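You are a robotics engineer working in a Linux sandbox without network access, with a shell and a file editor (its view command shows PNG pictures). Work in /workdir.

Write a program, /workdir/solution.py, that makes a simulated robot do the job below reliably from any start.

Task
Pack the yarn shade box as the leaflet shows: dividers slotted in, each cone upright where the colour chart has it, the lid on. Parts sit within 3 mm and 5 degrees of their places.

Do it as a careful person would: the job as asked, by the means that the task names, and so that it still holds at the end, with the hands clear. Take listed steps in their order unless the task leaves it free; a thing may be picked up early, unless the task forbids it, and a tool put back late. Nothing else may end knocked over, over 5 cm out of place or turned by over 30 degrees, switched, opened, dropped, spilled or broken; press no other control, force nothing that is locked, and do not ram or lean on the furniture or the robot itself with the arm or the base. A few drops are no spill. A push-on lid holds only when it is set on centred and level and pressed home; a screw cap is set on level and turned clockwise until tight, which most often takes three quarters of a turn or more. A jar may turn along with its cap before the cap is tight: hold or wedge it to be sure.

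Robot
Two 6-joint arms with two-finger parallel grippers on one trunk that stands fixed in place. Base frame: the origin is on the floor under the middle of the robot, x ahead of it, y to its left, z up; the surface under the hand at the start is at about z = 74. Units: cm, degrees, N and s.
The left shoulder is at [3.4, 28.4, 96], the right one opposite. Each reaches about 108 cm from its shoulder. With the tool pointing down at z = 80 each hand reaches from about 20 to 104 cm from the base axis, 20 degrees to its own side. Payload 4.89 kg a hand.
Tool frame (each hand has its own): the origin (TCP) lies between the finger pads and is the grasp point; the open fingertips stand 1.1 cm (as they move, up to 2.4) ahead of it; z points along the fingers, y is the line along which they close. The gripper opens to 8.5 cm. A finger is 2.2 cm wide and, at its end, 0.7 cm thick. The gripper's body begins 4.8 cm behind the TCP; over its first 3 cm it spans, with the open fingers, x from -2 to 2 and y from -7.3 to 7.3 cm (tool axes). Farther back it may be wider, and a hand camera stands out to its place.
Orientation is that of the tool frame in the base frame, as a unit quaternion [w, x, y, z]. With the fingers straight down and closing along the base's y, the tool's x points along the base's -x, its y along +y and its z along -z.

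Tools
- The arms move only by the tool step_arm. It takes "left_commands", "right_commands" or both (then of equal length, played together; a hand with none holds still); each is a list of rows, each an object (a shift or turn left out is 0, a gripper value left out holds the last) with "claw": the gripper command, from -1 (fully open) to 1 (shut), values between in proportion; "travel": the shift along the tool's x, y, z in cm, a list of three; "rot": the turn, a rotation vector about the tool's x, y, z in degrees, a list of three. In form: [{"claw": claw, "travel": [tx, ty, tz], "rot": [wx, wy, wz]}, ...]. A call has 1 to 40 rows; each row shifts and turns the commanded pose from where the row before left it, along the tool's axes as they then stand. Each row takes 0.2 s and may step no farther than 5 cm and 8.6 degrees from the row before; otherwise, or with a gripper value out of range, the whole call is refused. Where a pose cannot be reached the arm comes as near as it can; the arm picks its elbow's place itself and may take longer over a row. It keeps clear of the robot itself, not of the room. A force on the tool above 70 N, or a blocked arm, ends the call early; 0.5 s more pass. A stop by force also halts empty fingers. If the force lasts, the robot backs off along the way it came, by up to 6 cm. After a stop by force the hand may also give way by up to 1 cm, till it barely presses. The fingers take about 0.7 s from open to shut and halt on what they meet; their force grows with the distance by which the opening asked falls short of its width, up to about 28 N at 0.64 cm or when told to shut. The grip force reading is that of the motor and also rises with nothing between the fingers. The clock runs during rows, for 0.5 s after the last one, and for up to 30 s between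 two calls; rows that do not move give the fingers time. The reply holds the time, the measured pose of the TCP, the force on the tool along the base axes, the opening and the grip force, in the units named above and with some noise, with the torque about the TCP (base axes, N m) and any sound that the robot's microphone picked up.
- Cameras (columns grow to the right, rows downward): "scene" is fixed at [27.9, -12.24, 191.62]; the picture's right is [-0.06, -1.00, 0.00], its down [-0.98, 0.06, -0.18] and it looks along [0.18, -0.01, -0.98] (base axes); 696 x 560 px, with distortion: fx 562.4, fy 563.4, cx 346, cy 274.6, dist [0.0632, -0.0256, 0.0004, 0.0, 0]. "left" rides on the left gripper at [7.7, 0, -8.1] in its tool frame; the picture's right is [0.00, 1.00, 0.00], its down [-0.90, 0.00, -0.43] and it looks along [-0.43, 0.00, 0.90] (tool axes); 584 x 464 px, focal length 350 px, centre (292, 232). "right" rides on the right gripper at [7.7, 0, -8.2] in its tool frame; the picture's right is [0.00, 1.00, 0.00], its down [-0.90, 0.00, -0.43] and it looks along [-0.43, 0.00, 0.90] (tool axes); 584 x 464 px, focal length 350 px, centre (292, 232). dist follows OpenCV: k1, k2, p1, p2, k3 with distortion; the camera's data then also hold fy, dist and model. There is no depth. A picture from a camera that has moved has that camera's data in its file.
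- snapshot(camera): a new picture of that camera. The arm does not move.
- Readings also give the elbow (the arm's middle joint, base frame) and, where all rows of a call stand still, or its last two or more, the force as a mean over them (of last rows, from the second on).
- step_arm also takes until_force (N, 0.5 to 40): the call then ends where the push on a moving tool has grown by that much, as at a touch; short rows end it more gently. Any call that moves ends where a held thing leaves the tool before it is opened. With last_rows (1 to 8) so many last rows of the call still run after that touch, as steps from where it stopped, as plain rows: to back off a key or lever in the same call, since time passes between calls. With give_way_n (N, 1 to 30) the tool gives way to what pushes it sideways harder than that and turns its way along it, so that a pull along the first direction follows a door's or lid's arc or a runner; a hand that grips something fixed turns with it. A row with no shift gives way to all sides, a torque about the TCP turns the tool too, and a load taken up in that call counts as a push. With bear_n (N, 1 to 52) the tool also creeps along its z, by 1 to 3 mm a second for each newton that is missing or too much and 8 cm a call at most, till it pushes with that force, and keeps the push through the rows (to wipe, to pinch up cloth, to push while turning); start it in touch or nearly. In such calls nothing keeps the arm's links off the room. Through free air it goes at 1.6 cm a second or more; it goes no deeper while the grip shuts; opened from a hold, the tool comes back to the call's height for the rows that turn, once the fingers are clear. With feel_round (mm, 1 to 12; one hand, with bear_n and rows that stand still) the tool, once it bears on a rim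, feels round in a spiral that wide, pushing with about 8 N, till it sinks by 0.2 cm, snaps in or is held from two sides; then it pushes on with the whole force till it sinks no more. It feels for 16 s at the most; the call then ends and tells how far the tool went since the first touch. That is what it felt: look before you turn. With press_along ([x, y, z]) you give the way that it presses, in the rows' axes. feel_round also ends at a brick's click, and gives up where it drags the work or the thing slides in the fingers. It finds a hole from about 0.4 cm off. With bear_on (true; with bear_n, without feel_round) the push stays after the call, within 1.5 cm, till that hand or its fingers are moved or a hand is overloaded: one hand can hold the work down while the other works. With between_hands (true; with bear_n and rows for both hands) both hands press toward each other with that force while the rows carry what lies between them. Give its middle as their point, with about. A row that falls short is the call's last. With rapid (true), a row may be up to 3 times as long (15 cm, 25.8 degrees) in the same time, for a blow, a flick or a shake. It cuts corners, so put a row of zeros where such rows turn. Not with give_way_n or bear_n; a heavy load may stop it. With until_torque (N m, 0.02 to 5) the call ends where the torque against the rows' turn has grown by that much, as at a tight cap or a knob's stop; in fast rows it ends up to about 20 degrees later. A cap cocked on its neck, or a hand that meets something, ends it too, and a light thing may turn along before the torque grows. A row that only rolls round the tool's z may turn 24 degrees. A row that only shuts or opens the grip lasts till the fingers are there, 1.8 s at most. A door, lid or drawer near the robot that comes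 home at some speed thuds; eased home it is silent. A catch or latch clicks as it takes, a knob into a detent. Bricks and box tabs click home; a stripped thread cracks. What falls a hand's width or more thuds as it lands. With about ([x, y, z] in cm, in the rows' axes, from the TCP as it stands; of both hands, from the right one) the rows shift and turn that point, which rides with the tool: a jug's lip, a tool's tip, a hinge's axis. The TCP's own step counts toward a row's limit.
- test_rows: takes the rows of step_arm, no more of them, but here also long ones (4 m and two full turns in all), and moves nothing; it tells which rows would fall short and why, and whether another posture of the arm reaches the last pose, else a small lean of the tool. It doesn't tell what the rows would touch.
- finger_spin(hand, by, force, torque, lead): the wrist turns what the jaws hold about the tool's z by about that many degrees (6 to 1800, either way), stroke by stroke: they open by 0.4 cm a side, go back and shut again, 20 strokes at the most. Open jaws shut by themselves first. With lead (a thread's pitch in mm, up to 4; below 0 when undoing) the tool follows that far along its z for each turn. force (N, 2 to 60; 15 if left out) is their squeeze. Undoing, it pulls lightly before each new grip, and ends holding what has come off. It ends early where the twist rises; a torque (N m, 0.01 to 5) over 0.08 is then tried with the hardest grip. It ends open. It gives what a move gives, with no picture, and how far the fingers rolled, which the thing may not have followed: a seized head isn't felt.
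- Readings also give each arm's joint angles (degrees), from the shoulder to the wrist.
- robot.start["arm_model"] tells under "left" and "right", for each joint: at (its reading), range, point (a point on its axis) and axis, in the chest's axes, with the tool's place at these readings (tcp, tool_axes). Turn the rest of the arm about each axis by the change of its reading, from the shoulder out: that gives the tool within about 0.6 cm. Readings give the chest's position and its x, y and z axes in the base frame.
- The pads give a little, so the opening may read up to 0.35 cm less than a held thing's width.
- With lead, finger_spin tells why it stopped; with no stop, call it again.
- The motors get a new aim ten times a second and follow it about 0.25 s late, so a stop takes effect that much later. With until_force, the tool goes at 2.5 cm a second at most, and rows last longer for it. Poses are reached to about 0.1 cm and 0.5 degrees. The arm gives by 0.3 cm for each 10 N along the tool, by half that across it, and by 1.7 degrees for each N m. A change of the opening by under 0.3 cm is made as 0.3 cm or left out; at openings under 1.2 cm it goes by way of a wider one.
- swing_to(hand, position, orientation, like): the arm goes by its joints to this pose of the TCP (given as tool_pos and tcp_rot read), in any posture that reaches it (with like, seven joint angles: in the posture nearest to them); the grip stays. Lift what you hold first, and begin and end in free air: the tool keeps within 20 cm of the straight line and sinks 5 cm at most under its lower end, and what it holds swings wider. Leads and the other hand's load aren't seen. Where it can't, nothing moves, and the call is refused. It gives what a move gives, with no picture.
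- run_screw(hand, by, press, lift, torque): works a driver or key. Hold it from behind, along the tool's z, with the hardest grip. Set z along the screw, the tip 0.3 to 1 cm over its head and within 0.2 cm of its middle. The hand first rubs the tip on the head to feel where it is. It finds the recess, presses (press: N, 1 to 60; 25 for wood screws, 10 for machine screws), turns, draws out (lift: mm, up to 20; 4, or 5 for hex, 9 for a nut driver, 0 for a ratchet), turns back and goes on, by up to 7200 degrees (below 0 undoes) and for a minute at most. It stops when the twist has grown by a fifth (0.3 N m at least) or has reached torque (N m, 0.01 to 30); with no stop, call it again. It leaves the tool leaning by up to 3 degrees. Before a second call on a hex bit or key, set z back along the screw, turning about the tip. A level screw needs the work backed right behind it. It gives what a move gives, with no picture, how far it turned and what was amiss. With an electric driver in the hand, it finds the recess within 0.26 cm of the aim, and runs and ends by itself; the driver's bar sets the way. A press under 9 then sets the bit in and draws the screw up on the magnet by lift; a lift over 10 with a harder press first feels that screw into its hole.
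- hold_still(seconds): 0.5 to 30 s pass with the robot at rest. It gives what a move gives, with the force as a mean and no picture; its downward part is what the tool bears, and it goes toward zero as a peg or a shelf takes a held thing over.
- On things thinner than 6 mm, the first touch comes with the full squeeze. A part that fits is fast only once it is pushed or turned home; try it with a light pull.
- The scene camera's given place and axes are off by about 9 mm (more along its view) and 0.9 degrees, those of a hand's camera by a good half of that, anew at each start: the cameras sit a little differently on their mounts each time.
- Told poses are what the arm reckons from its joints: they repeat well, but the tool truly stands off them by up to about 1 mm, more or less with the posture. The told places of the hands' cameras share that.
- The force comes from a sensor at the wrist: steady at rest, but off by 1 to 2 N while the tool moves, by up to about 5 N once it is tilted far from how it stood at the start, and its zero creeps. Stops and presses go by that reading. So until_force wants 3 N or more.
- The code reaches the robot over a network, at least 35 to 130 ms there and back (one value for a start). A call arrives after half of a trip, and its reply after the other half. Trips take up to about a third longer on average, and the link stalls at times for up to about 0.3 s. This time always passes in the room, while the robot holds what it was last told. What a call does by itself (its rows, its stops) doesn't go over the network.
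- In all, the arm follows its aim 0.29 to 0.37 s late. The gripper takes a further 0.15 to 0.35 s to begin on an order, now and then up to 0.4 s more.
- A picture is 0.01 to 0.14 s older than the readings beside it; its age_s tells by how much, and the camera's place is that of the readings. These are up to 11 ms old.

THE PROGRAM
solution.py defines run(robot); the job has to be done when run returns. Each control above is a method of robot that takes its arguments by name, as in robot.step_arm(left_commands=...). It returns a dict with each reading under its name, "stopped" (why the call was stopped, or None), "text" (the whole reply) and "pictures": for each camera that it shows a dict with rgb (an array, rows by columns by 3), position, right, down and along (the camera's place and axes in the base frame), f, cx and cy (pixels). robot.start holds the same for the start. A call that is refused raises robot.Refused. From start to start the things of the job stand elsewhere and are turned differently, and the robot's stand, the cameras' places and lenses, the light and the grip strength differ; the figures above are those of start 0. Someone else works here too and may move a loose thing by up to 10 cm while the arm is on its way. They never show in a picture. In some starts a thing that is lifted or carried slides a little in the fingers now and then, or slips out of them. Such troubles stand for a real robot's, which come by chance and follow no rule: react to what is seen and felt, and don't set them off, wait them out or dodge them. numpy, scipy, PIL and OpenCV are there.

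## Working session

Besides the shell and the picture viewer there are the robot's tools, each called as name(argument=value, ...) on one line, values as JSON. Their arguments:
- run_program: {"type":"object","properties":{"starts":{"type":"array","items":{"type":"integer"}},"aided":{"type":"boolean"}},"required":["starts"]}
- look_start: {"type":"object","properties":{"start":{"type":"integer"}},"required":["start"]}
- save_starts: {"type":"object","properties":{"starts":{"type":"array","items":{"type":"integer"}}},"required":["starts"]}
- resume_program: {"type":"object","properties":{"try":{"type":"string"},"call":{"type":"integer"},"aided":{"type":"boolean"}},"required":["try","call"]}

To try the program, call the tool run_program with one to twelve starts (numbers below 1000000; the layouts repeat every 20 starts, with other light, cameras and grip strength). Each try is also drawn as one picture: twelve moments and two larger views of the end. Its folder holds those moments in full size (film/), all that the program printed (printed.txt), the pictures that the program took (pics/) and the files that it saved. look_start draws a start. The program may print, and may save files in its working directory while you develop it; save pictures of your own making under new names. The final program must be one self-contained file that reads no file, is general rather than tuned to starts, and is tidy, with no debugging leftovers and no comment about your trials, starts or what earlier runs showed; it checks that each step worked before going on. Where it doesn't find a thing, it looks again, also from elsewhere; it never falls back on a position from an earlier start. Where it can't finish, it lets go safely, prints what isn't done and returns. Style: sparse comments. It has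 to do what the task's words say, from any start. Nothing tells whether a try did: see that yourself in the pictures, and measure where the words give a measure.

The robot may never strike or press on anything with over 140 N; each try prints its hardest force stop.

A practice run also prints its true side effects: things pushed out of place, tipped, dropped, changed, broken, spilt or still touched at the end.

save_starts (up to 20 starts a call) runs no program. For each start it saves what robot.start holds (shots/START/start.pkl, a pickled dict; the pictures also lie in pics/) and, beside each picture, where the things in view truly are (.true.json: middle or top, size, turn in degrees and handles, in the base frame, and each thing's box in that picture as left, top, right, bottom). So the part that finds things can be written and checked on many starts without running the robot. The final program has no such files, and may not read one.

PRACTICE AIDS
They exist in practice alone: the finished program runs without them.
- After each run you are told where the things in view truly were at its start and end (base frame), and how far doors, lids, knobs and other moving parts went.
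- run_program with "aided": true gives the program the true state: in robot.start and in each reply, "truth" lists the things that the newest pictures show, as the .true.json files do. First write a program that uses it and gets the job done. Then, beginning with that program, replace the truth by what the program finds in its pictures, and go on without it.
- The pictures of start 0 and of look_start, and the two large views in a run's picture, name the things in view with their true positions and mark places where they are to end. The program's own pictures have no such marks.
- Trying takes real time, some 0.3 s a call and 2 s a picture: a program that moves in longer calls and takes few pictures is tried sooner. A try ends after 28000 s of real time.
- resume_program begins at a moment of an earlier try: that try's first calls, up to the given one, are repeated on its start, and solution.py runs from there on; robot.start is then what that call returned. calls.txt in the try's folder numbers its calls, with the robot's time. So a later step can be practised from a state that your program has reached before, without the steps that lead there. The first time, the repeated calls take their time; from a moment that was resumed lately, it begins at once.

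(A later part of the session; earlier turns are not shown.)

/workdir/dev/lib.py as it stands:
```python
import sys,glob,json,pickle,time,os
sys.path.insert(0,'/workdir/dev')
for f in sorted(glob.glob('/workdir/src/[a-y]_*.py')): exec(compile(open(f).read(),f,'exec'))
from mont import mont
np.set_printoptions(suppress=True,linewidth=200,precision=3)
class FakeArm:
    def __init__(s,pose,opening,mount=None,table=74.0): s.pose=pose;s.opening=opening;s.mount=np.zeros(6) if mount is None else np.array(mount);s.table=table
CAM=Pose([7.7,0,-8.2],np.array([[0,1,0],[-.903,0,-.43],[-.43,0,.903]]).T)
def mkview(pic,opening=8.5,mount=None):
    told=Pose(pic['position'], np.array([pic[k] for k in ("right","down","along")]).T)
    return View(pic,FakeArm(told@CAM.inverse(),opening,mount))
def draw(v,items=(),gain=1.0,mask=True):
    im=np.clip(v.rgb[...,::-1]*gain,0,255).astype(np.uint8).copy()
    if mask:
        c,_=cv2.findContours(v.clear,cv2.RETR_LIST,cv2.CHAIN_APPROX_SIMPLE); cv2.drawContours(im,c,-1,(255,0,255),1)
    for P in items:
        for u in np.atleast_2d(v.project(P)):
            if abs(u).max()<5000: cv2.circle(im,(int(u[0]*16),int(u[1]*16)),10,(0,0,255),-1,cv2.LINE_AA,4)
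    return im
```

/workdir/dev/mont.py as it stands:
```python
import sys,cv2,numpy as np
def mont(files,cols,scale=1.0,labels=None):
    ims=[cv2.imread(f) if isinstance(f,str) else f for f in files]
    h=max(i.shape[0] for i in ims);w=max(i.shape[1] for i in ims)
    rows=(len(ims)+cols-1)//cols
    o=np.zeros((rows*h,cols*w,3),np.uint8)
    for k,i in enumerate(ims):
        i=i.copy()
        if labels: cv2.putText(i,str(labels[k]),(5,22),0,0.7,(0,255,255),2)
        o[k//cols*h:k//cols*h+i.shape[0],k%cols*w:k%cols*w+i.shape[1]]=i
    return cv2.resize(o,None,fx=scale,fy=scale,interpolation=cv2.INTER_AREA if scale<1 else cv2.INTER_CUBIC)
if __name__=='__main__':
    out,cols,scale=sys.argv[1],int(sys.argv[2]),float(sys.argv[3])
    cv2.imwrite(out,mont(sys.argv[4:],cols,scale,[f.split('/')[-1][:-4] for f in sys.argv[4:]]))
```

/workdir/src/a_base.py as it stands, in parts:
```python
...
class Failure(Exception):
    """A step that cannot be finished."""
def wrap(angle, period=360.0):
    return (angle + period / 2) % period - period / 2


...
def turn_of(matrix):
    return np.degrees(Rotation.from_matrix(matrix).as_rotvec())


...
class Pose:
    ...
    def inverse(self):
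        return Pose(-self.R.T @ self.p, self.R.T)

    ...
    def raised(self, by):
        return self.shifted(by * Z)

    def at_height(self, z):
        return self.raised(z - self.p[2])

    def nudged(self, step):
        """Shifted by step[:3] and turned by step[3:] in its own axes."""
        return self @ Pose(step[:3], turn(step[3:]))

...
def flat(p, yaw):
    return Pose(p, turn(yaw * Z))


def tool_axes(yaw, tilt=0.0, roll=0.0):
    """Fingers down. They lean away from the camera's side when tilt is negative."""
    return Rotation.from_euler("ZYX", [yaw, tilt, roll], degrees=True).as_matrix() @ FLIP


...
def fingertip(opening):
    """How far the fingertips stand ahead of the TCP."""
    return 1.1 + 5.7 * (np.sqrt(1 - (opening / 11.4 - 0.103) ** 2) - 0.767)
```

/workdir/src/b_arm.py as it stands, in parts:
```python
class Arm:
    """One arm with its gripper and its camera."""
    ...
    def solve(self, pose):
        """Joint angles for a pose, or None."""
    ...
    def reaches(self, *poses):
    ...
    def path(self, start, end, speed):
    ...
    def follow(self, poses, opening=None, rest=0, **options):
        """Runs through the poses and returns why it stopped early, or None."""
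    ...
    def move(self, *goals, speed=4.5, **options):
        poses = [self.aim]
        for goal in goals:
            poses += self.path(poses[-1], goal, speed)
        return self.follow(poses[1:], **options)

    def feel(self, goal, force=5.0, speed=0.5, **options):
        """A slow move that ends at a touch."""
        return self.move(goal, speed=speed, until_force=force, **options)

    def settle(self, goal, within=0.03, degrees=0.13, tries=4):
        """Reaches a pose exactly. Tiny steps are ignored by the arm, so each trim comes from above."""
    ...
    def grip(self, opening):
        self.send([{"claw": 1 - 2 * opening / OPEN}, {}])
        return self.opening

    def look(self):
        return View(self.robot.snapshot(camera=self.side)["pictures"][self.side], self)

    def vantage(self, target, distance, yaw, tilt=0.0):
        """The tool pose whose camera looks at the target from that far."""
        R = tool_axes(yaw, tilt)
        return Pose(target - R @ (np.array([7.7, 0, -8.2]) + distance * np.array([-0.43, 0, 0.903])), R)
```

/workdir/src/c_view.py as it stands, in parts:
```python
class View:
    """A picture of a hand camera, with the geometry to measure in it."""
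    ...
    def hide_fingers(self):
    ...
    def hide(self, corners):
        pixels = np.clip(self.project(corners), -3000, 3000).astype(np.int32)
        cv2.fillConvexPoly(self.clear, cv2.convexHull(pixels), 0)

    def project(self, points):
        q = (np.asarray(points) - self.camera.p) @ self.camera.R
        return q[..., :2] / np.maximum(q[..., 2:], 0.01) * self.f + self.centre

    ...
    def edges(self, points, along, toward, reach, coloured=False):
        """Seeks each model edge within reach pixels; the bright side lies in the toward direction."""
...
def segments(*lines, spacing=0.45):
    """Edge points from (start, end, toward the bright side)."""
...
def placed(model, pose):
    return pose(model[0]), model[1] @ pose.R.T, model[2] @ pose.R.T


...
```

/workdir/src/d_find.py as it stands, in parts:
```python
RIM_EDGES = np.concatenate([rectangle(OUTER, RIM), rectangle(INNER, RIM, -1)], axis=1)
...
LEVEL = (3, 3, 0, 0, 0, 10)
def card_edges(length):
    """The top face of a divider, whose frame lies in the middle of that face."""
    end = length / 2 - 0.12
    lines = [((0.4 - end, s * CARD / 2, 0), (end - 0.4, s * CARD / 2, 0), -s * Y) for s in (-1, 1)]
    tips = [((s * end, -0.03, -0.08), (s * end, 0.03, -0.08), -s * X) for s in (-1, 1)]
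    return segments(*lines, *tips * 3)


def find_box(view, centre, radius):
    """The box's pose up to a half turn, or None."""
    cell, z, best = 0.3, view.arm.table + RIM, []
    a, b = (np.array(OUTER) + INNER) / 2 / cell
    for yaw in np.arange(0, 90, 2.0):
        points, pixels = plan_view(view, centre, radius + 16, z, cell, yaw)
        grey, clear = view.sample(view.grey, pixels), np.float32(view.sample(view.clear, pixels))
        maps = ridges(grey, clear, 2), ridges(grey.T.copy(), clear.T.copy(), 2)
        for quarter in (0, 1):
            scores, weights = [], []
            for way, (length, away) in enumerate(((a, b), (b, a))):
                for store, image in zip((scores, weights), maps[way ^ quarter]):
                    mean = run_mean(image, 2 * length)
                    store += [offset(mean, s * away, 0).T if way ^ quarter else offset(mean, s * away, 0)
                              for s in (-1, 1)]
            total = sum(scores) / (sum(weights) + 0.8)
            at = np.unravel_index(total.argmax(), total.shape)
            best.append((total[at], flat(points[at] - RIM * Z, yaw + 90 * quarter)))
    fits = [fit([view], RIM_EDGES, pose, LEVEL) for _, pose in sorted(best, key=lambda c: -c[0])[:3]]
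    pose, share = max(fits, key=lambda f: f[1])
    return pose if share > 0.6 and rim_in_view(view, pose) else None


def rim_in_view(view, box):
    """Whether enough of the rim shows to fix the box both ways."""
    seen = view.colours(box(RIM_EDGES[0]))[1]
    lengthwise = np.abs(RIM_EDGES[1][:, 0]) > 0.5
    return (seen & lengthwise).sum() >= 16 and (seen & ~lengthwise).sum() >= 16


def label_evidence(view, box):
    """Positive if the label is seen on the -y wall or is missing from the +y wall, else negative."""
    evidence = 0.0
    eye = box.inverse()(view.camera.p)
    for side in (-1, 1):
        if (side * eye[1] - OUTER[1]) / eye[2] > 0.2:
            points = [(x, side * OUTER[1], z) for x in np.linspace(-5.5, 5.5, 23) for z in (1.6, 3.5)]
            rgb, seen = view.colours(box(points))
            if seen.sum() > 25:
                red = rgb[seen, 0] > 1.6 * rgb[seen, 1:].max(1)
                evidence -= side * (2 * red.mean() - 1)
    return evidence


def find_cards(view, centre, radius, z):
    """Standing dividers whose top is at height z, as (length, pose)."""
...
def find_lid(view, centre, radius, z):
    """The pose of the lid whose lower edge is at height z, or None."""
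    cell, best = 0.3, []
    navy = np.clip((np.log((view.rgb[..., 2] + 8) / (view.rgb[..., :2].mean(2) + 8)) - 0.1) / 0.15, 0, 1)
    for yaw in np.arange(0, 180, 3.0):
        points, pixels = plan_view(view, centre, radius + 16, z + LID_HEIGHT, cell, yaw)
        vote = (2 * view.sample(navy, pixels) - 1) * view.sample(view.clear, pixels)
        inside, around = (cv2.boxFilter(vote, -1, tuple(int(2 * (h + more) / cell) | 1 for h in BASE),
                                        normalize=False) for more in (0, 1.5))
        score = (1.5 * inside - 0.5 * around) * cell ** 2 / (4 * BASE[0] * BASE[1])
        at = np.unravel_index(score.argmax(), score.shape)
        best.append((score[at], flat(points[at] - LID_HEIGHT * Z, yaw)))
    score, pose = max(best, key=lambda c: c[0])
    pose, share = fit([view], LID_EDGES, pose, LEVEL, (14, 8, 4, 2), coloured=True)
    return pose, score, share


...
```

View /workdir/dev/a.png

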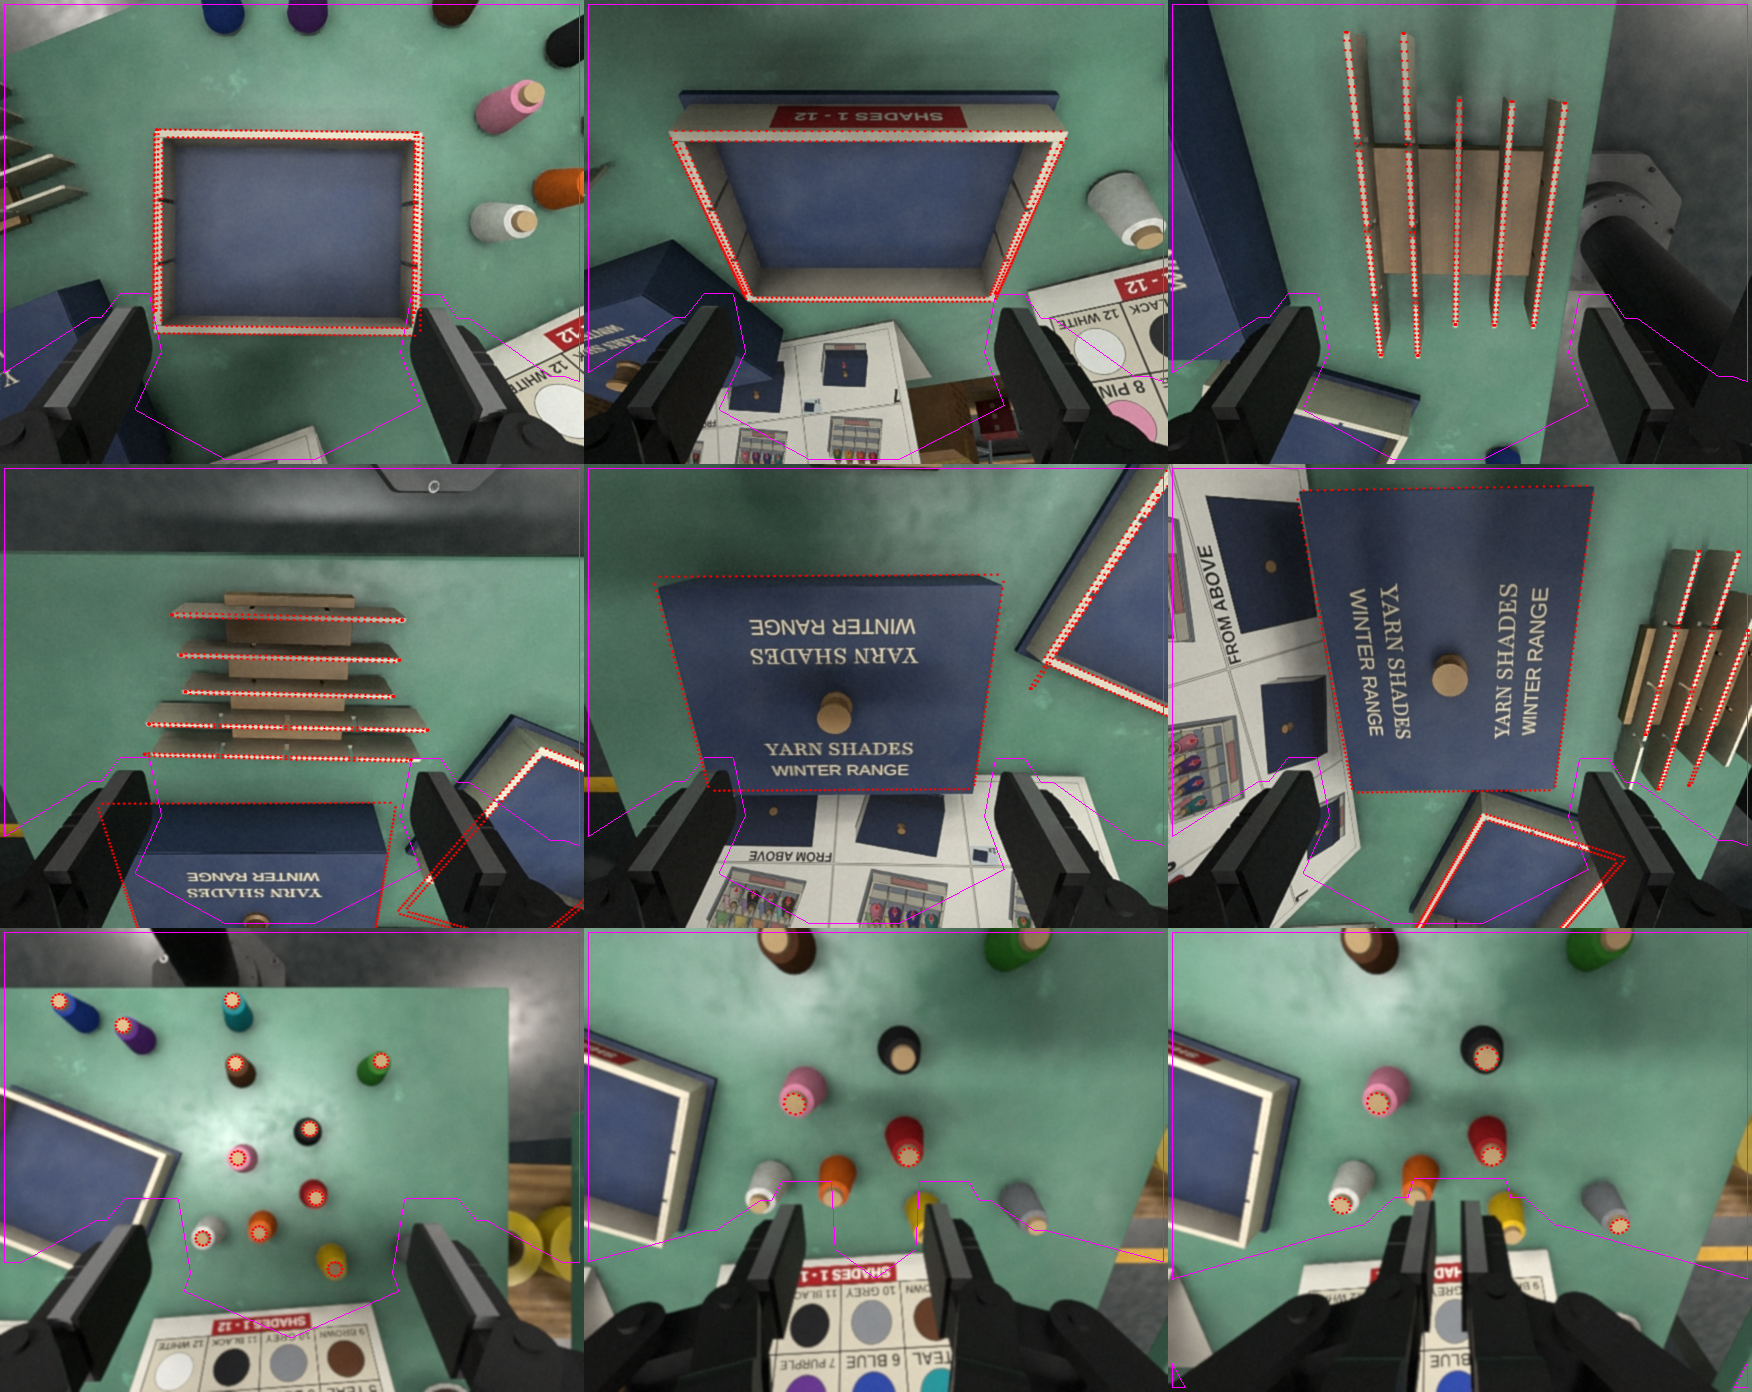

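```bash
cd /workdir; python3 - <<'E'
import re
s=open('src/b_arm.py').read()
i=s.index('    def vantage')
s=s[:i]+'''    def vantage(self, target, distance, yaw, tilt):
        """A reachable pose that puts the target just above the middle of the picture."""
        for lean in np.arange(tilt, -35, -6.0):
            R = tool_axes(yaw, lean)
            pose = Pose(target - R @ (np.array([7.7, 0, -8.2]) + distance * np.array([-0.28, 0, 0.96])), R)
            if self.reaches(pose):
                return pose
        return None

    def travel(self, goal, height=0.0, **options):
        """Goes up, across and down, with the TCP at least that high on the way across."""
        goals = [self.aim.at_height(height)] if self.aim.p[2] < height - 0.5 else []
        if goal.p[2] < height - 0.5:
            goals.append(goal.at_height(height))
        return self.move(*goals, goal, **options)

    def inspect(self, target, distance, yaw=None, tilt=16.0):
        """A picture of the target, or None if the arm cannot get there."""
        pose = self.vantage(target, distance, self.heading(target) if yaw is None else yaw, tilt)
        if pose is None:
            return None
        self.travel(pose, min(pose.p[2], self.table + 20), rest=1)
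        return self.look()

    def park(self):
        p = self.points[0] * [1, 1, 0] + [38, 5 * self.sign, self.table + 31]
        if np.linalg.norm(self.aim.p - p) > 1:
            self.travel(Pose(p, tool_axes(self.heading(p))), self.table + 20)


'''
open('src/b_arm.py','w').write(s)
s=open('src/d_find.py').read()
s=s.replace('''    return pose if share > 0.6 and rim_in_view(view, pose) else None
''','''    return pose if share > 0.6 and walls_seen(view, pose) >= 3 else None
''')
i=s.index('def rim_in_view');j=s.index('def label_evidence')
s=s[:i]+'''def walls_seen(view, box):
    """How many of the box's walls show their rim where the pose has it."""
    points, along, toward = placed(RIM_EDGES, box)
    found, normal, _, good = view.edges(points, along, toward, 2)
    good &= np.abs(((view.project(points) - found) * normal).sum(1)) < 1.3
    return sum((good & (side * RIM_EDGES[0][:, k] > INNER[k] - 0.1)).sum() >= 16 for k in (0, 1) for side in (-1, 1))


def calibrate(arm, views, box):
    """Finds the camera's true seat on the hand, and the table's height, from several views of the box."""
    x = np.r_[arm.mount, np.zeros(4)]

    def apply(values):
        for view in views:
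            view.camera = view.told.nudged(values[:6])
        return box.nudged(np.r_[values[6:9], 0, 0, values[9]])

    def errors(values):
        points = apply(values)(RIM_EDGES[0])
        return np.concatenate([((view.project(points) - found) * normal).sum(1)[good]
                               for view, (found, normal, _, good) in zip(views, seen)])

    for reach in (14, 7, 3, 2):
        model = placed(RIM_EDGES, apply(x))
        seen = [view.edges(*model, reach) for view in views]
        x = least_squares(lambda v: np.r_[errors(v), v[:6], 10 * v[8]], x, loss="soft_l1", f_scale=0.3).x
    agreeing = (np.abs(errors(x)) < 1).sum() / sum(s[2].sum() for s in seen)
    return x[:6], apply(x), agreeing


'''+s[j:]
s=s.replace('''    return pose, score, share
''','''    return pose if score > 0.6 and share > 0.5 else None
''')
open('src/d_find.py','w').write(s)
E
cat > src/e_job.py <<'E'
def cell_place(number):
    """Where the chart's shade of that index stands, in the box's frame."""
    return np.array([(number % 4 - 1.5) * PITCH, (1 - number // 4) * PITCH, FLOOR])


def like(pose, former):
    """Of the two half-turn twins of a pose, the one nearer to the former."""
    return pose if abs(wrap(pose.yaw - former.yaw)) < 90 else pose @ flat((0, 0, 0), 180)


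class Job:
    def __init__(self, robot):
        self.left, self.right = Arm(robot, "left"), Arm(robot, "right")
        self.box = None
        self.rack = None

    def spots(self, arm):
        return [np.array([x, y * arm.sign, arm.table + 4]) for x in (60, 48, 72) for y in (3, 32, -12)]

    def survey_box(self, arm):
        for spot in ([] if self.box is None else [self.box.p]) + self.spots(arm):
            view = arm.inspect(spot, 46, tilt=8)
            box = view and find_box(view, spot, 26)
            if box:
                self.box = box if self.box is None else like(box, self.box)
                return
        raise Failure("the box was not found")

    def prepare(self, arm):
        for _ in range(3):
            self.survey_box(arm)
            centre, heading = self.box.p + RIM * Z, arm.heading(self.box.p)
            across = heading + wrap(self.box.yaw + 90 - heading, 180)
            plan = sorted([(across, -18), (heading, 24), (heading - 85, 0), (heading + 85, 0)])
            views = [arm.inspect(centre, 29, yaw, tilt) for yaw, tilt in plan]
            views = [view for view in views if view]
            mount, box, agreeing = calibrate(arm, views, self.box.at_height(arm.table))
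            evidence = sum(label_evidence(view, box) for view in views)
            print(arm.side, "calibrated", mount.round(3), box.p.round(2), round(box.yaw, 2), round(agreeing, 2), round(evidence, 2))
            if agreeing > 0.75 and abs(evidence) > 0.4:
                arm.mount, arm.table = mount, box.p[2]
                self.box = box if evidence > 0 else box @ flat((0, 0, 0), 180)
                return
        raise Failure("the camera could not be calibrated")

    def insert_card(self, length, place):
        arm = self.right
        spot = self.rack if self.rack is not None else np.array([52, -33, 78.0])
        view = arm.inspect(spot, 36, yaw=0)
        cards = [(n, c) for n, c in find_cards(view, spot, 20, arm.table + RACK_TOP)
                 if np.any(np.abs(self.box.inverse()(c.p)[:2]) > np.array(BASE) + 1)]
        print("cards", [(n, c.p.round(2), round(c.yaw, 2)) for n, c in cards])
        self.rack = np.mean([c.p for _, c in cards], axis=0)
        card = min([c for n, c in cards if n == length], key=lambda c: c.p[0])
        view = arm.inspect(card.p, 24, yaw=card.yaw - 90)
        card, share = fit([view], card_edges(length), card, LEVEL, (6, 3, 2))
        print("card", card.p.round(2), card.yaw, share)
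        yaw = arm.heading(card.p) + wrap(card.yaw - arm.heading(card.p), 180)
        card = flat(card.p, yaw)
        grasp = Pose(card.p + (fingertip(0.3) - 1.9) * Z, tool_axes(yaw))
        arm.travel(grasp.raised(4), arm.table + 15, opening=1.8, rest=1)
        view = arm.look()
        c2, share = fit([view], card_edges(length), card, (0.01, 3, 0, 0, 0, 5), (8, 3, 2))
        print("card near", (card.inverse() @ c2).p.round(3), c2.yaw - card.yaw, share)
        card = c2
        grasp = Pose(card.p + (fingertip(0.3) - 1.9) * Z, tool_axes(card.yaw))
        print(arm.feel(grasp), arm.wrench)
        arm.settle(grasp, 0.06, 0.3)
        print("grip", arm.grip(0), arm.wrench)
        held = arm.pose.inverse() @ card
        arm.look()
        print(arm.feel(grasp.raised(2), force=15), arm.wrench)
        seat = self.box @ place
        seat = flat(seat.p, arm.heading(seat.p) + wrap(seat.yaw - arm.heading(seat.p), 180))
        place = self.box.inverse() @ seat
        back = 4.5 if length == LONG else 1.5
        lookout = (seat @ Pose((-back, 0, 6.4))) @ held.inverse()
        print(arm.travel(lookout, arm.table + 15, rest=2))
        for k in range(1):
            view = arm.look()
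            view.clear[:] = 0
            view.clear[4:-4, 4:-4] = 1
            view.hide_fingers()
            strip = segments(*[((-1.4, s * CARD / 2, 0), (-7.8, s * CARD / 2, 0), -s * Y) for s in (-1, 1)], spacing=0.15)
            card, share = fit([view], strip, view.tool @ held, (0, 1, 1, 0, 0, 5), (10, 4, 2))
            held2 = view.tool.inverse() @ card
            print("held", held.p.round(3), held2.p.round(3), turn_of((held.inverse() @ held2).R).round(2), share)
            card, share = fit([view], strip, view.tool @ held, (0, 1, 0, 0, 0, 5), (10, 4, 2))
            held = view.tool.inverse() @ card
            view.hide(card([(x, y, z) for x in (-length / 2, 0) for y in (-0.3, 0.3) for z in (0, -CARD_HEIGHT)]))
            box, share = fit([view], RIM_EDGES, self.box, (3, 3, 0.2, 0, 0, 10), (8, 3, 2))
            print("box", (self.box.inverse() @ box).p.round(3), round(wrap(box.yaw - self.box.yaw), 2), share, walls_seen(view, box))
            self.box = box.at_height(arm.table)
        goal = self.box @ place @ held.inverse()
        entry = RIM - FLOOR if length == LONG else CARD_HEIGHT
        arm.move(goal.raised(entry + 2.5))
        arm.settle(goal.raised(entry + 0.35))
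        arm.look()
        zero = arm.wrench
        def report(tag):
            e = goal.inverse() @ arm.pose
            print(tag, arm.reading["stopped"], e.p.round(2), turn_of(e.R).round(2), (goal.R.T @ (arm.wrench - zero)[:3]).round(1), (goal.R.T @ (arm.wrench - zero)[3:]).round(2), arm.reading["time"])
        report("hover")
        arm.follow([goal.raised(entry + 0.05), goal.raised(entry - 0.25)], rest=2)
        report("probe")
        if abs(arm.wrench - zero)[2] > 1.3:
            for dy in (0.1, -0.1, 0.2, -0.2, 0):
                arm.follow([goal.raised(entry - 0.25).nudged([0, dy, 0, 0, 0, 0])], rest=2)
                report("wiggle")
                if abs(arm.wrench - zero)[2] < 1.0:
                    break
        for h in (entry - 1.0, 1.6, 0.3, -0.15):
            stopped = arm.feel(goal.raised(h), force=10, rest=2)
            report("down")
            if stopped:
                print(arm.reading["text"])
                break
        arm.look()
        arm.grip(1.8)
        arm.move(arm.aim.raised(6))
        arm.inspect(self.box.p + RIM * Z, 26, yaw=goal.yaw + 180, tilt=8)

    def run(self):
        self.left.park()
        self.prepare(self.right)
        top = FLOOR + CARD_HEIGHT
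        for y in (0.5, -0.5):
            self.insert_card(LONG, flat((0, y * PITCH, top), 0))
        for x in (-1, 0, 1):
            self.insert_card(SHORT, flat((x * PITCH, 0, top), 90))


def run(robot):
    Job(robot).run()
E
cat > src/z_debug.py <<'E'


_run, _look, _send = run, Arm.look, Arm.send
_views, _calls = [], []


def _dlook(self):
    import sys
    v = _look(self)
    f = sys._getframe(1)
    names = []
    while f and len(names) < 3:
        names.append(f.f_code.co_name); f = f.f_back
    _views.append(dict(side=self.side, tool=(v.tool.p, v.tool.R), opening=v.opening, mount=self.mount.copy(),
                       table=self.table, told=(v.told.p, v.told.R), where=names, time=self.reading["time"],
                       truth=self.reading.get("truth")))
    return v


def _dsend(self, rows, **options):
    s = _send(self, rows, **options)
    r = self.reading
    _calls.append({k: v for k, v in r.items() if k != "pictures"})
    extra = [l for l in r["text"].split("\n") if not l.startswith(("time", "left", "right", "chest"))]
    if s or extra:
        print("   !!", r["time"], self.side, s, extra, self.pose.p, self.opening)
    return s


Arm.look, Arm.send = _dlook, _dsend


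def run(robot):
    import pickle, traceback
    np.set_printoptions(suppress=True, linewidth=200, precision=3)
    try:
        _run(robot)
    except Exception:
        traceback.print_exc(file=__import__("sys").stdout)
    finally:
        pickle.dump(dict(views=_views, calls=_calls), open("log.pkl", "wb"))
        print("\n" * 3 + " " * 4000 + "\nend")
E
cat > build.sh <<'E'
#!/bin/bash
cd /workdir
if [ "$1" = final ]; then cat src/[a-y]_*.py > solution.py; else cat src/[a-z]_*.py > solution.py; fi
python3 -c "import ast;ast.parse(open('solution.py').read())"
E
chmod +x build.sh; ./build.sh; cat > dev/t2.py <<'E'
from lib import *
class R: start=pickle.load(open('shots/0/start.pkl','rb'))
for side in('right','left'):
  a=Arm(R,side)
  for p,y,t in (([59,-6,100],90,0),([45,-35,80],-90,0),([89,3.3,80],-25,0),([89,3.3,80],-25,-20),([36,17,80],0,0),([36,-35,80],80,0)):
    P=Pose(p,tool_axes(y,t)); t0=time.time(); print(side,p,y,t,a.solve(P),a.reaches(P),round(a.heading(P.p),1),round(time.time()-t0,3))
E
python3 dev/t2.py
```

```text
right [59, -6, 100] 90 0 [ 22.111  20.906  86.184 107.098  89.994 -67.882] True 22.5 0.003
right [45, -35, 80] -90 0 [ -9.62    9.802 139.462 149.273  89.994  80.387] True -9.0 0.003
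right [89, 3.3, 80] -25 0 None False 20.7 0.013
right [89, 3.3, 80] -25 -20 [ 24.298  73.258  28.28  114.923 105.018  47.528] True 20.7 0.003
right [36, 17, 80] 0 0 [ 51.371  36.664  94.702 131.38   89.993  51.378] True 51.7 0.002
right [36, -35, 80] 80 0 [-12.679  -1.715 152.743 151.037  89.994 -92.672] True -11.9 0.002
left [59, -6, 100] 90 0 [ 31.383  31.024  71.107 102.138  90.    121.376] True -31.7 0.002
left [45, -35, 80] -90 0 [ 54.22   62.572  44.34  106.939  89.997 -35.787] True -54.5 0.002
left [89, 3.3, 80] -25 0 [16.591 76.894 15.243 92.166 89.997 -8.416] False -16.8 0.003
left [89, 3.3, 80] -25 -20 [ 15.748  61.582  53.931 135.294  86.844  -8.709] True -16.8 0.002
left [36, 17, 80] 0 0 [ 19.753   9.158 140.331 149.493  90.     19.746] True -20.4 0.002
left [36, -35, 80] 80 0 [ 59.401  56.501  56.436 112.946  89.999 139.394] True -59.7 0.003
```

run_program(starts=[0,1,2])

```text
start 0: the program ran to its end; ended at 73 s after 43 calls; force stops 0; side effects: none; picture: runs/005_start0/film.png
truly, at the start (base frame, cm): shade box middle [59.3, -5.9, 76.2], turned -112.0 degrees; long divider middle [44.8, -34.7, 76.4], turned -91.0 degrees; long divider middle [47.8, -34.7, 76.4], turned -91.0 degrees; short divider middle [35.8, -34.5, 76.4], turned -91.0 degrees; short divider middle [38.8, -34.6, 76.4], turned -91.0 degrees; short divider middle [41.8, -34.6, 76.4], turned -91.0 degrees; sample cone middle [60.8, 27.5, 77.0], turned 13.0 degrees; sample cone middle [65.1, 20.5, 77.0], turned 109.0 degrees; sample cone middle [69.7, 29.9, 77.0], turned 127.0 degrees; sample cone middle [43.9, 35.5, 77.0], turned 120.0 degrees; sample cone middle [36.5, 17.3, 77.0], turned -157.0 degrees; sample cone middle [36.6, -3.8, 77.0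], turned 83.0 degrees; sample cone middle [39.6, 3.9, 77.0], turned -167.0 degrees; sample cone middle [55.9, 17.9, 77.0], turned -26.0 degrees; sample cone middle [44.2, 17.7, 77.0], turned -75.0 degrees; sample cone middle [68.4, 40.5, 77.0], turned 131.0 degrees
truly, at the end (base frame, cm): shade box middle [59.4, -5.9, 76.2], turned -112.0 degrees; long divider middle [61.9, -7.4, 78.4], turned 68.0 degrees; long divider middle [47.8, -34.7, 76.4], turned -91.0 degrees; short divider middle [35.8, -34.5, 76.4], turned -91.0 degrees; short divider middle [38.8, -34.5, 76.4], turned -91.0 degrees; short divider middle [41.8, -34.6, 76.4], turned -91.0 degrees; sample cone middle [60.8, 27.5, 77.0], turned 13.0 degrees; sample cone middle [65.1, 20.5, 77.0], turned 109.0 degrees; sample cone middle [69.7, 29.9, 77.0], turned 127.0 degrees; sample cone middle [43.9, 35.5, 77.0], turned 120.0 degrees; sample cone middle [36.5, 17.3, 77.0], turned -157.0 degrees; sample cone middle [36.6, -3.8, 77.0], turned 83.0 degrees; sample cone middle [39.6, 3.9, 77.0], turned -167.0 degrees; sample cone middle [55.9, 17.9, 77.0], turned -26.0 degrees; sample cone middle [44.2, 17.7, 77.0], turned -75.0 degrees; sample cone middle [68.4, 40.5, 77.0], turned 131.0 degrees
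                                                                                                                                                                                                                                                                                                                                                                                                                                                                                                                                                                                                                                                                                                                                                                                                                                                                                                                                                                                                                                                                                                                                                                                                                                                                                                                                                                                                                                                                                                                                                                                                                                                                                                                                                                                                                                                                                                                                                                                                                                                                                                                                                                                                                                                                                                                                                                                                                                                                                                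                                                                                               
end

start 1: the program ran to its end; ended at 32 s after 19 calls; force stops 0; side effects: none; picture: runs/005_start1/film.png
truly, at the start (base frame, cm): shade box middle [67.7, 5.3, 76.2], turned -87.0 degrees; long divider middle [59.9, -22.6, 76.4], turned -98.0 degrees; long divider middle [62.9, -23.0, 76.4], turned -98.0 degrees; short divider middle [51.0, -21.2, 76.4], turned -98.0 degrees; short divider middle [54.0, -21.7, 76.4], turned -98.0 degrees; short divider middle [57.0, -22.1, 76.4], turned -98.0 degrees; sample cone middle [81.2, 36.6, 77.0], turned -170.0 degrees; sample cone middle [59.7, 39.8, 77.0], turned -108.0 degrees; sample cone middle [83.2, 23.5, 77.0], turned -69.0 degrees; sample cone middle [52.4, 11.3, 77.0], turned -20.0 degrees; sample cone middle [70.9, 34.3, 77.0], turned -65.0 degrees; sample cone middle [56.2, 26.6, 77.0], turned -98.0 degrees; sample cone middle [89.0, 3.3, 77.0], turned 59.0 degrees; sample cone middle [69.2, 47.7, 77.0], turned 17.0 degrees; sample cone middle [67.8, 26.2, 77.0], turned 127.0 degrees; sample cone middle [82.1, 46.3, 77.0], turned -124.0 degrees
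truly, at the end (base frame, cm): shade box middle [67.7, 5.3, 76.2], turned -87.0 degrees; long divider middle [62.9, -23.0, 76.4], turned -98.0 degrees; sample cone middle [81.2, 36.6, 77.0], turned -170.0 degrees; sample cone middle [59.7, 39.8, 77.0], turned -108.0 degrees; sample cone middle [83.2, 23.5, 77.0], turned -69.0 degrees; sample cone middle [52.4, 11.3, 77.0], turned -20.0 degrees; sample cone middle [70.9, 34.3, 77.0], turned -65.0 degrees; sample cone middle [56.2, 26.6, 77.0], turned -98.0 degrees; sample cone middle [89.0, 3.3, 77.0], turned 59.0 degrees; sample cone middle [69.2, 47.7, 77.0], turned 17.0 degrees; sample cone middle [67.8, 26.2, 77.0], turned 127.0 degrees; sample cone middle [82.1, 46.3, 77.0], turned -124.0 degrees; sample cone middle [49.0, 36.4, 77.0], turned 135.0 degrees; sample cone middle [48.4, 22.8, 77.0], turned -128.0 degrees; box lid middle [80.2, -24.4, 78.5], turned -69.0 degrees
                                                                                                                                                                                                                                                                                                                                                                                                                                                                                                                                                                                                                                                                                                                                                                                                                                                                                                                                                                                                                                                                                                                                                                                                                                                                                                                                                                                                                                                                                                             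                                                                                                                                                                                                                                                                                                                                                                                                                                                                                                                                                                                                                                                                                                                                                                                                                                                                                                                                                                                                                                                                                  
end

start 2: the program ran to its end; ended at 32 s after 19 calls; force stops 0; side effects: none; picture: runs/005_start2/film.png
truly, at the start (base frame, cm): shade box middle [55.3, -10.5, 76.2], turned 171.0 degrees; long divider middle [49.1, -37.7, 76.4], turned -86.0 degrees; long divider middle [52.1, -37.5, 76.4], turned -86.0 degrees; short divider middle [40.2, -38.4, 76.4], turned -86.0 degrees; short divider middle [43.1, -38.2, 76.4], turned -86.0 degrees; short divider middle [46.1, -38.0, 76.4], turned -86.0 degrees; sample cone middle [70.6, 46.8, 77.0], turned -24.0 degrees; sample cone middle [69.1, 24.6, 77.0], turned 175.0 degrees; sample cone middle [51.4, 23.1, 77.0], turned -167.0 degrees; sample cone middle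 [71.3, 35.7, 77.0], turned 5.0 degrees; sample cone middle [77.8, 14.4, 77.0], turned 94.0 degrees; sample cone middle [53.3, 9.0, 77.0], turned 150.0 degrees; sample cone middle [45.0, 38.7, 77.0], turned 41.0 degrees; sample cone middle [45.1, 9.9, 77.0], turned -98.0 degrees; sample cone middle [59.5, 38.4, 77.0], turned 112.0 degrees; sample cone middle [41.6, 25.7, 77.0], turned 175.0 degrees
truly, at the end (base frame, cm): shade box middle [55.3, -10.5, 76.2], turned 171.0 degrees; long divider middle [49.1, -37.7, 76.4], turned -86.0 degrees; long divider middle [52.1, -37.5, 76.4], turned -86.0 degrees; short divider middle [40.2, -38.4, 76.4], turned -86.0 degrees; short divider middle [43.1, -38.2, 76.4], turned -86.0 degrees; short divider middle [46.1, -38.0, 76.4], turned -86.0 degrees; sample cone middle [70.6, 46.8, 77.0], turned -24.0 degrees; sample cone middle [69.1, 24.6, 77.0], turned 175.0 degrees; sample cone middle [51.4, 23.1, 77.0], turned -167.0 degrees; sample cone middle [71.3, 35.7, 77.0], turned 5.0 degrees; sample cone middle [77.8, 14.4, 77.0], turned 94.0 degrees; sample cone middle [53.3, 9.0, 77.0], turned 150.0 degrees; sample cone middle [45.0, 38.7, 77.0], turned 41.0 degrees; sample cone middle [45.1, 9.9, 77.0], turned -98.0 degrees; sample cone middle [59.5, 38.4, 77.0], turned 112.0 degrees; sample cone middle [41.6, 25.7, 77.0], turned 175.0 degrees
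                                                                                                                                                                                                                                                                                                                                                                                                                                                                                                                                                                                                                                                                                                                                                                                                                                                                                                                                                                                                                                                                                                                                                                                                                                                                                                                                                                                                                                                                                                                                                                                                                                                                                                                                                                                                                                                                                                                                                                                                                                                                                                                                                                                                                                                                                                                                                                                                                                                                                                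                                                                                               
end
```

```bash
cd /workdir; for s in 0 1 2; do sed 's/ *$//' runs/005_start$s/printed.txt | cut -c1-330; done; python3 - <<'E'
s=open('src/z_debug.py').read()
i=s.index('def run(robot)')
s=s[:i]+'''def run(robot):
    import pickle, traceback, sys
    np.set_printoptions(suppress=True, linewidth=200, precision=3)
    out, sys.stdout = sys.stdout, open("log.txt", "w", buffering=1)
    try:
        _run(robot)
    except Exception:
        traceback.print_exc(file=sys.stdout)
    finally:
        pickle.dump(dict(views=_views, calls=_calls), open("log.pkl", "wb"))
        sys.stdout = out
        print(open("log.txt").read().strip().split("\\n")[-1][:200])
'''
open('src/z_debug.py','w').write(s)
E
```

```text
right calibrated [ 0.348 -0.197  0.174 -0.338 -0.056 -0.   ] [59.31 -5.99 74.02] 67.56 0.99 -1.0
cards [(16.6, array([ 38.73, -34.73,  78.22]), 88.7), (16.6, array([ 41.76, -34.48,  78.22]), 88.7), (23.2, array([ 47.8 , -34.63,  78.22]), 88.69), (23.2, array([ 44.78, -34.89,  78.22]), 88.7)]
card [ 44.81 -34.86  78.22] 88.66166208608625 0.9196428571428571
card near [-0.     0.005  0.   ] 0.06687874970663188 0.9705882352941176
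None [ 0.   -0.8  -0.1   0.11  0.   -0.01]
grip 0.29 [-0.2  -0.1   0.3   0.01 -0.03  0.  ]
None [-0.4  -0.1  -1.    0.01 -0.06  0.  ]
None
held [0.036 0.002 0.557] [ 0.026  0.037 -1.243] [-0.   -0.   -0.56] 0.9642857142857143
box [-0.017 -0.005  0.136] 0.03 0.9259259259259259 3
hover None [-0.05 -0.01 -4.24] [-0.47 -0.02  0.11] [0. 0. 0.] [0. 0. 0.] 56.2
probe None [ 0.04 -0.01 -3.7 ] [0.07 0.2  0.11] [-0.7 -0.1 -1.9] [-0.02  0.26  0.02] 57.8
wiggle None [ 0.04 -0.   -3.7 ] [0.07 0.2  0.11] [-0.4 -0.3 -1.9] [-0.05  0.17  0.02] 59.1
wiggle None [ 0.02 -0.07 -3.72] [-0.06 -0.02  0.01] [ 0.2  0.5 -0.2] [-0.12  0.   -0.01] 60.4
down None [ 0.03 -0.03 -3.02] [ 0.07  0.2  -0.15] [-1.5 -1.  -2.6] [-0.05  0.22 -0.06] 61.8
   !! 63.2 right stopped in row 4 (right hand): the force on the tool changed by as much as was asked; the commanded pose now lies on the row's line, as far along as the tool got ["stopped in row 4 (right hand): the force on the tool changed by as much as was asked; the commanded pose now lies on the row's line, as far along as 
down stopped in row 4 (right hand): the force on the tool changed by as much as was asked; the commanded pose now lies on the row's line, as far along as the tool got [ 0.07 -0.02 -2.46] [0.16 0.26 0.01] [ 0.4 -0.3  0.3] [-0.03 -0.05  0.01] 63.2
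time: 63.2
left_tool_pos: [44.02, 47.01, 105.02]
left_tcp_rot: [0.002, -0.236, 0.972, 0.001]
left_force: [-0.2, 0.2, 0.2]
left_moment: [-0.02, -0.03, 0.0]
left_grip_width: 8.53
left_grip_force: 0.1
left_joint angles: [-27.9, -17.4, 0.0, 118.2, 101.1, 90.1, -0.6]
left_elbow: [-4.89, 35.41, 136.61]
right_tool_pos: [61.97, -7.13, 81.14]
right_tcp_rot: [0.002, -0.558, 0.83, -0.002]
right_force: [-0.5, -0.6, -0.4]
right_moment: [0.07, -0.08, 0.0]
right_grip_width: 0.29
right_grip_force: 24.3
right_joint angles: [20.3, 35.4, 0.0, 94.9, 130.4, 90.2, -47.5]
right_elbow: [28.8, -32.8, 130.6]
right joints allow a turn about the tool's z of: [220.0, -120.0]
chest position: [0.03, 0.01, 96.02]
chest axes: [[1.0, 0.0, -0.0001], [0.0, 1.0, 0.0], [0.0001, 0.0, 1.0]]
stopped in row 4 (right hand): the force on the tool changed by as much as was asked; the commanded pose now lies on the row's line, as far along as the tool got
cards [(16.6, array([ 41.79, -34.86,  78.22]), 88.6), (16.6, array([ 38.78, -34.73,  78.22]), 88.53), (16.6, array([ 35.76, -34.38,  78.22]), 88.55), (16.6, array([ 47.78, -37.64,  78.22]), 88.59)]
Traceback (most recent call last):
  File "solution.py", line 738, in run
    _run(robot)
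    ~~~~^^^^^^^
  File "solution.py", line 701, in run
    Job(robot).run()
    ~~~~~~~~~~~~~~^^
  File "solution.py", line 695, in run
    self.insert_card(LONG, flat((0, y * PITCH, top), 0))
    ~~~~~~~~~~~~~~~~^^^^^^^^^^^^^^^^^^^^^^^^^^^^^^^^^^^^
  File "solution.py", line 621, in insert_card
    card = min([c for n, c in cards if n == length], key=lambda c: c.p[0])
ValueError: min() iterable argument is empty




end
Traceback (most recent call last):
  File "solution.py", line 738, in run
    _run(robot)
    ~~~~^^^^^^^
  File "solution.py", line 701, in run
    Job(robot).run()
    ~~~~~~~~~~~~~~^^
  File "solution.py", line 692, in run
    self.prepare(self.right)
    ~~~~~~~~~~~~^^^^^^^^^^^^
  File "solution.py", line 598, in prepare
    self.survey_box(arm)
    ~~~~~~~~~~~~~~~^^^^^
  File "solution.py", line 594, in survey_box
    raise Failure("the box was not found")
<run_path>.Failure: the box was not found




end
Traceback (most recent call last):
  File "solution.py", line 738, in run
    _run(robot)
    ~~~~^^^^^^^
  File "solution.py", line 701, in run
    Job(robot).run()
    ~~~~~~~~~~~~~~^^
  File "solution.py", line 692, in run
    self.prepare(self.right)
    ~~~~~~~~~~~~^^^^^^^^^^^^
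  File "solution.py", line 598, in prepare
    self.survey_box(arm)
    ~~~~~~~~~~~~~~~^^^^^
  File "solution.py", line 594, in survey_box
    raise Failure("the box was not found")
<run_path>.Failure: the box was not found




end
```

```bash
cd /workdir; cat >> dev/lib.py <<'E'
def loadrun(d):
    d=d if d.startswith('runs') else 'runs/'+d
    L=pickle.load(open(d+'/log.pkl','rb'))
    files=sorted(f for f in glob.glob(d+'/pics/*.png') if not os.path.basename(f).startswith('000_'))
    files.sort(key=lambda f:int(os.path.basename(f).split('_')[0]))
    for m,f in zip(L['views'],files): m['file']=f
    assert len(files)==len(L['views']),(len(files),len(L['views']))
    return L
def getview(L,i,mount=None):
    m=L['views'][i]; pic=json.load(open(m['file'][:-3]+'json')); pic['rgb']=cv2.imread(m['file'])[...,::-1]
    a=FakeArm(Pose(*m['tool']),m['opening'],m['mount'] if mount is None else mount,m['table']); a.side=m['side']
    return View(pic,a)
E
cat > dev/show.py <<'E'
from lib import *
L=loadrun(sys.argv[1])
if len(sys.argv)==2:
    for i,m in enumerate(L['views']): print(i,m['side'][0],m['time'],'/'.join(m['where']),m['tool'][0],m['opening'])
else:
    idx=[]
    for a in sys.argv[4:]:
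        idx+=list(range(int(a.split(':')[0]),int(a.split(':')[1]))) if ':' in a else [int(a)]
    cv2.imwrite('dev/a.png',mont([L['views'][i]['file'] for i in idx],int(sys.argv[2]),float(sys.argv[3]),idx))
E
python3 dev/show.py 005_start0 4 0.8 0:14; cp dev/a.png dev/b.png;  python3 dev/show.py 005_start1 3 0.7 0:3; cmp runs/003_start0/pics/000_right.png runs/005_start0/pics/000_right.png; wc -l solution.py
```

```text
743 solution.py
```

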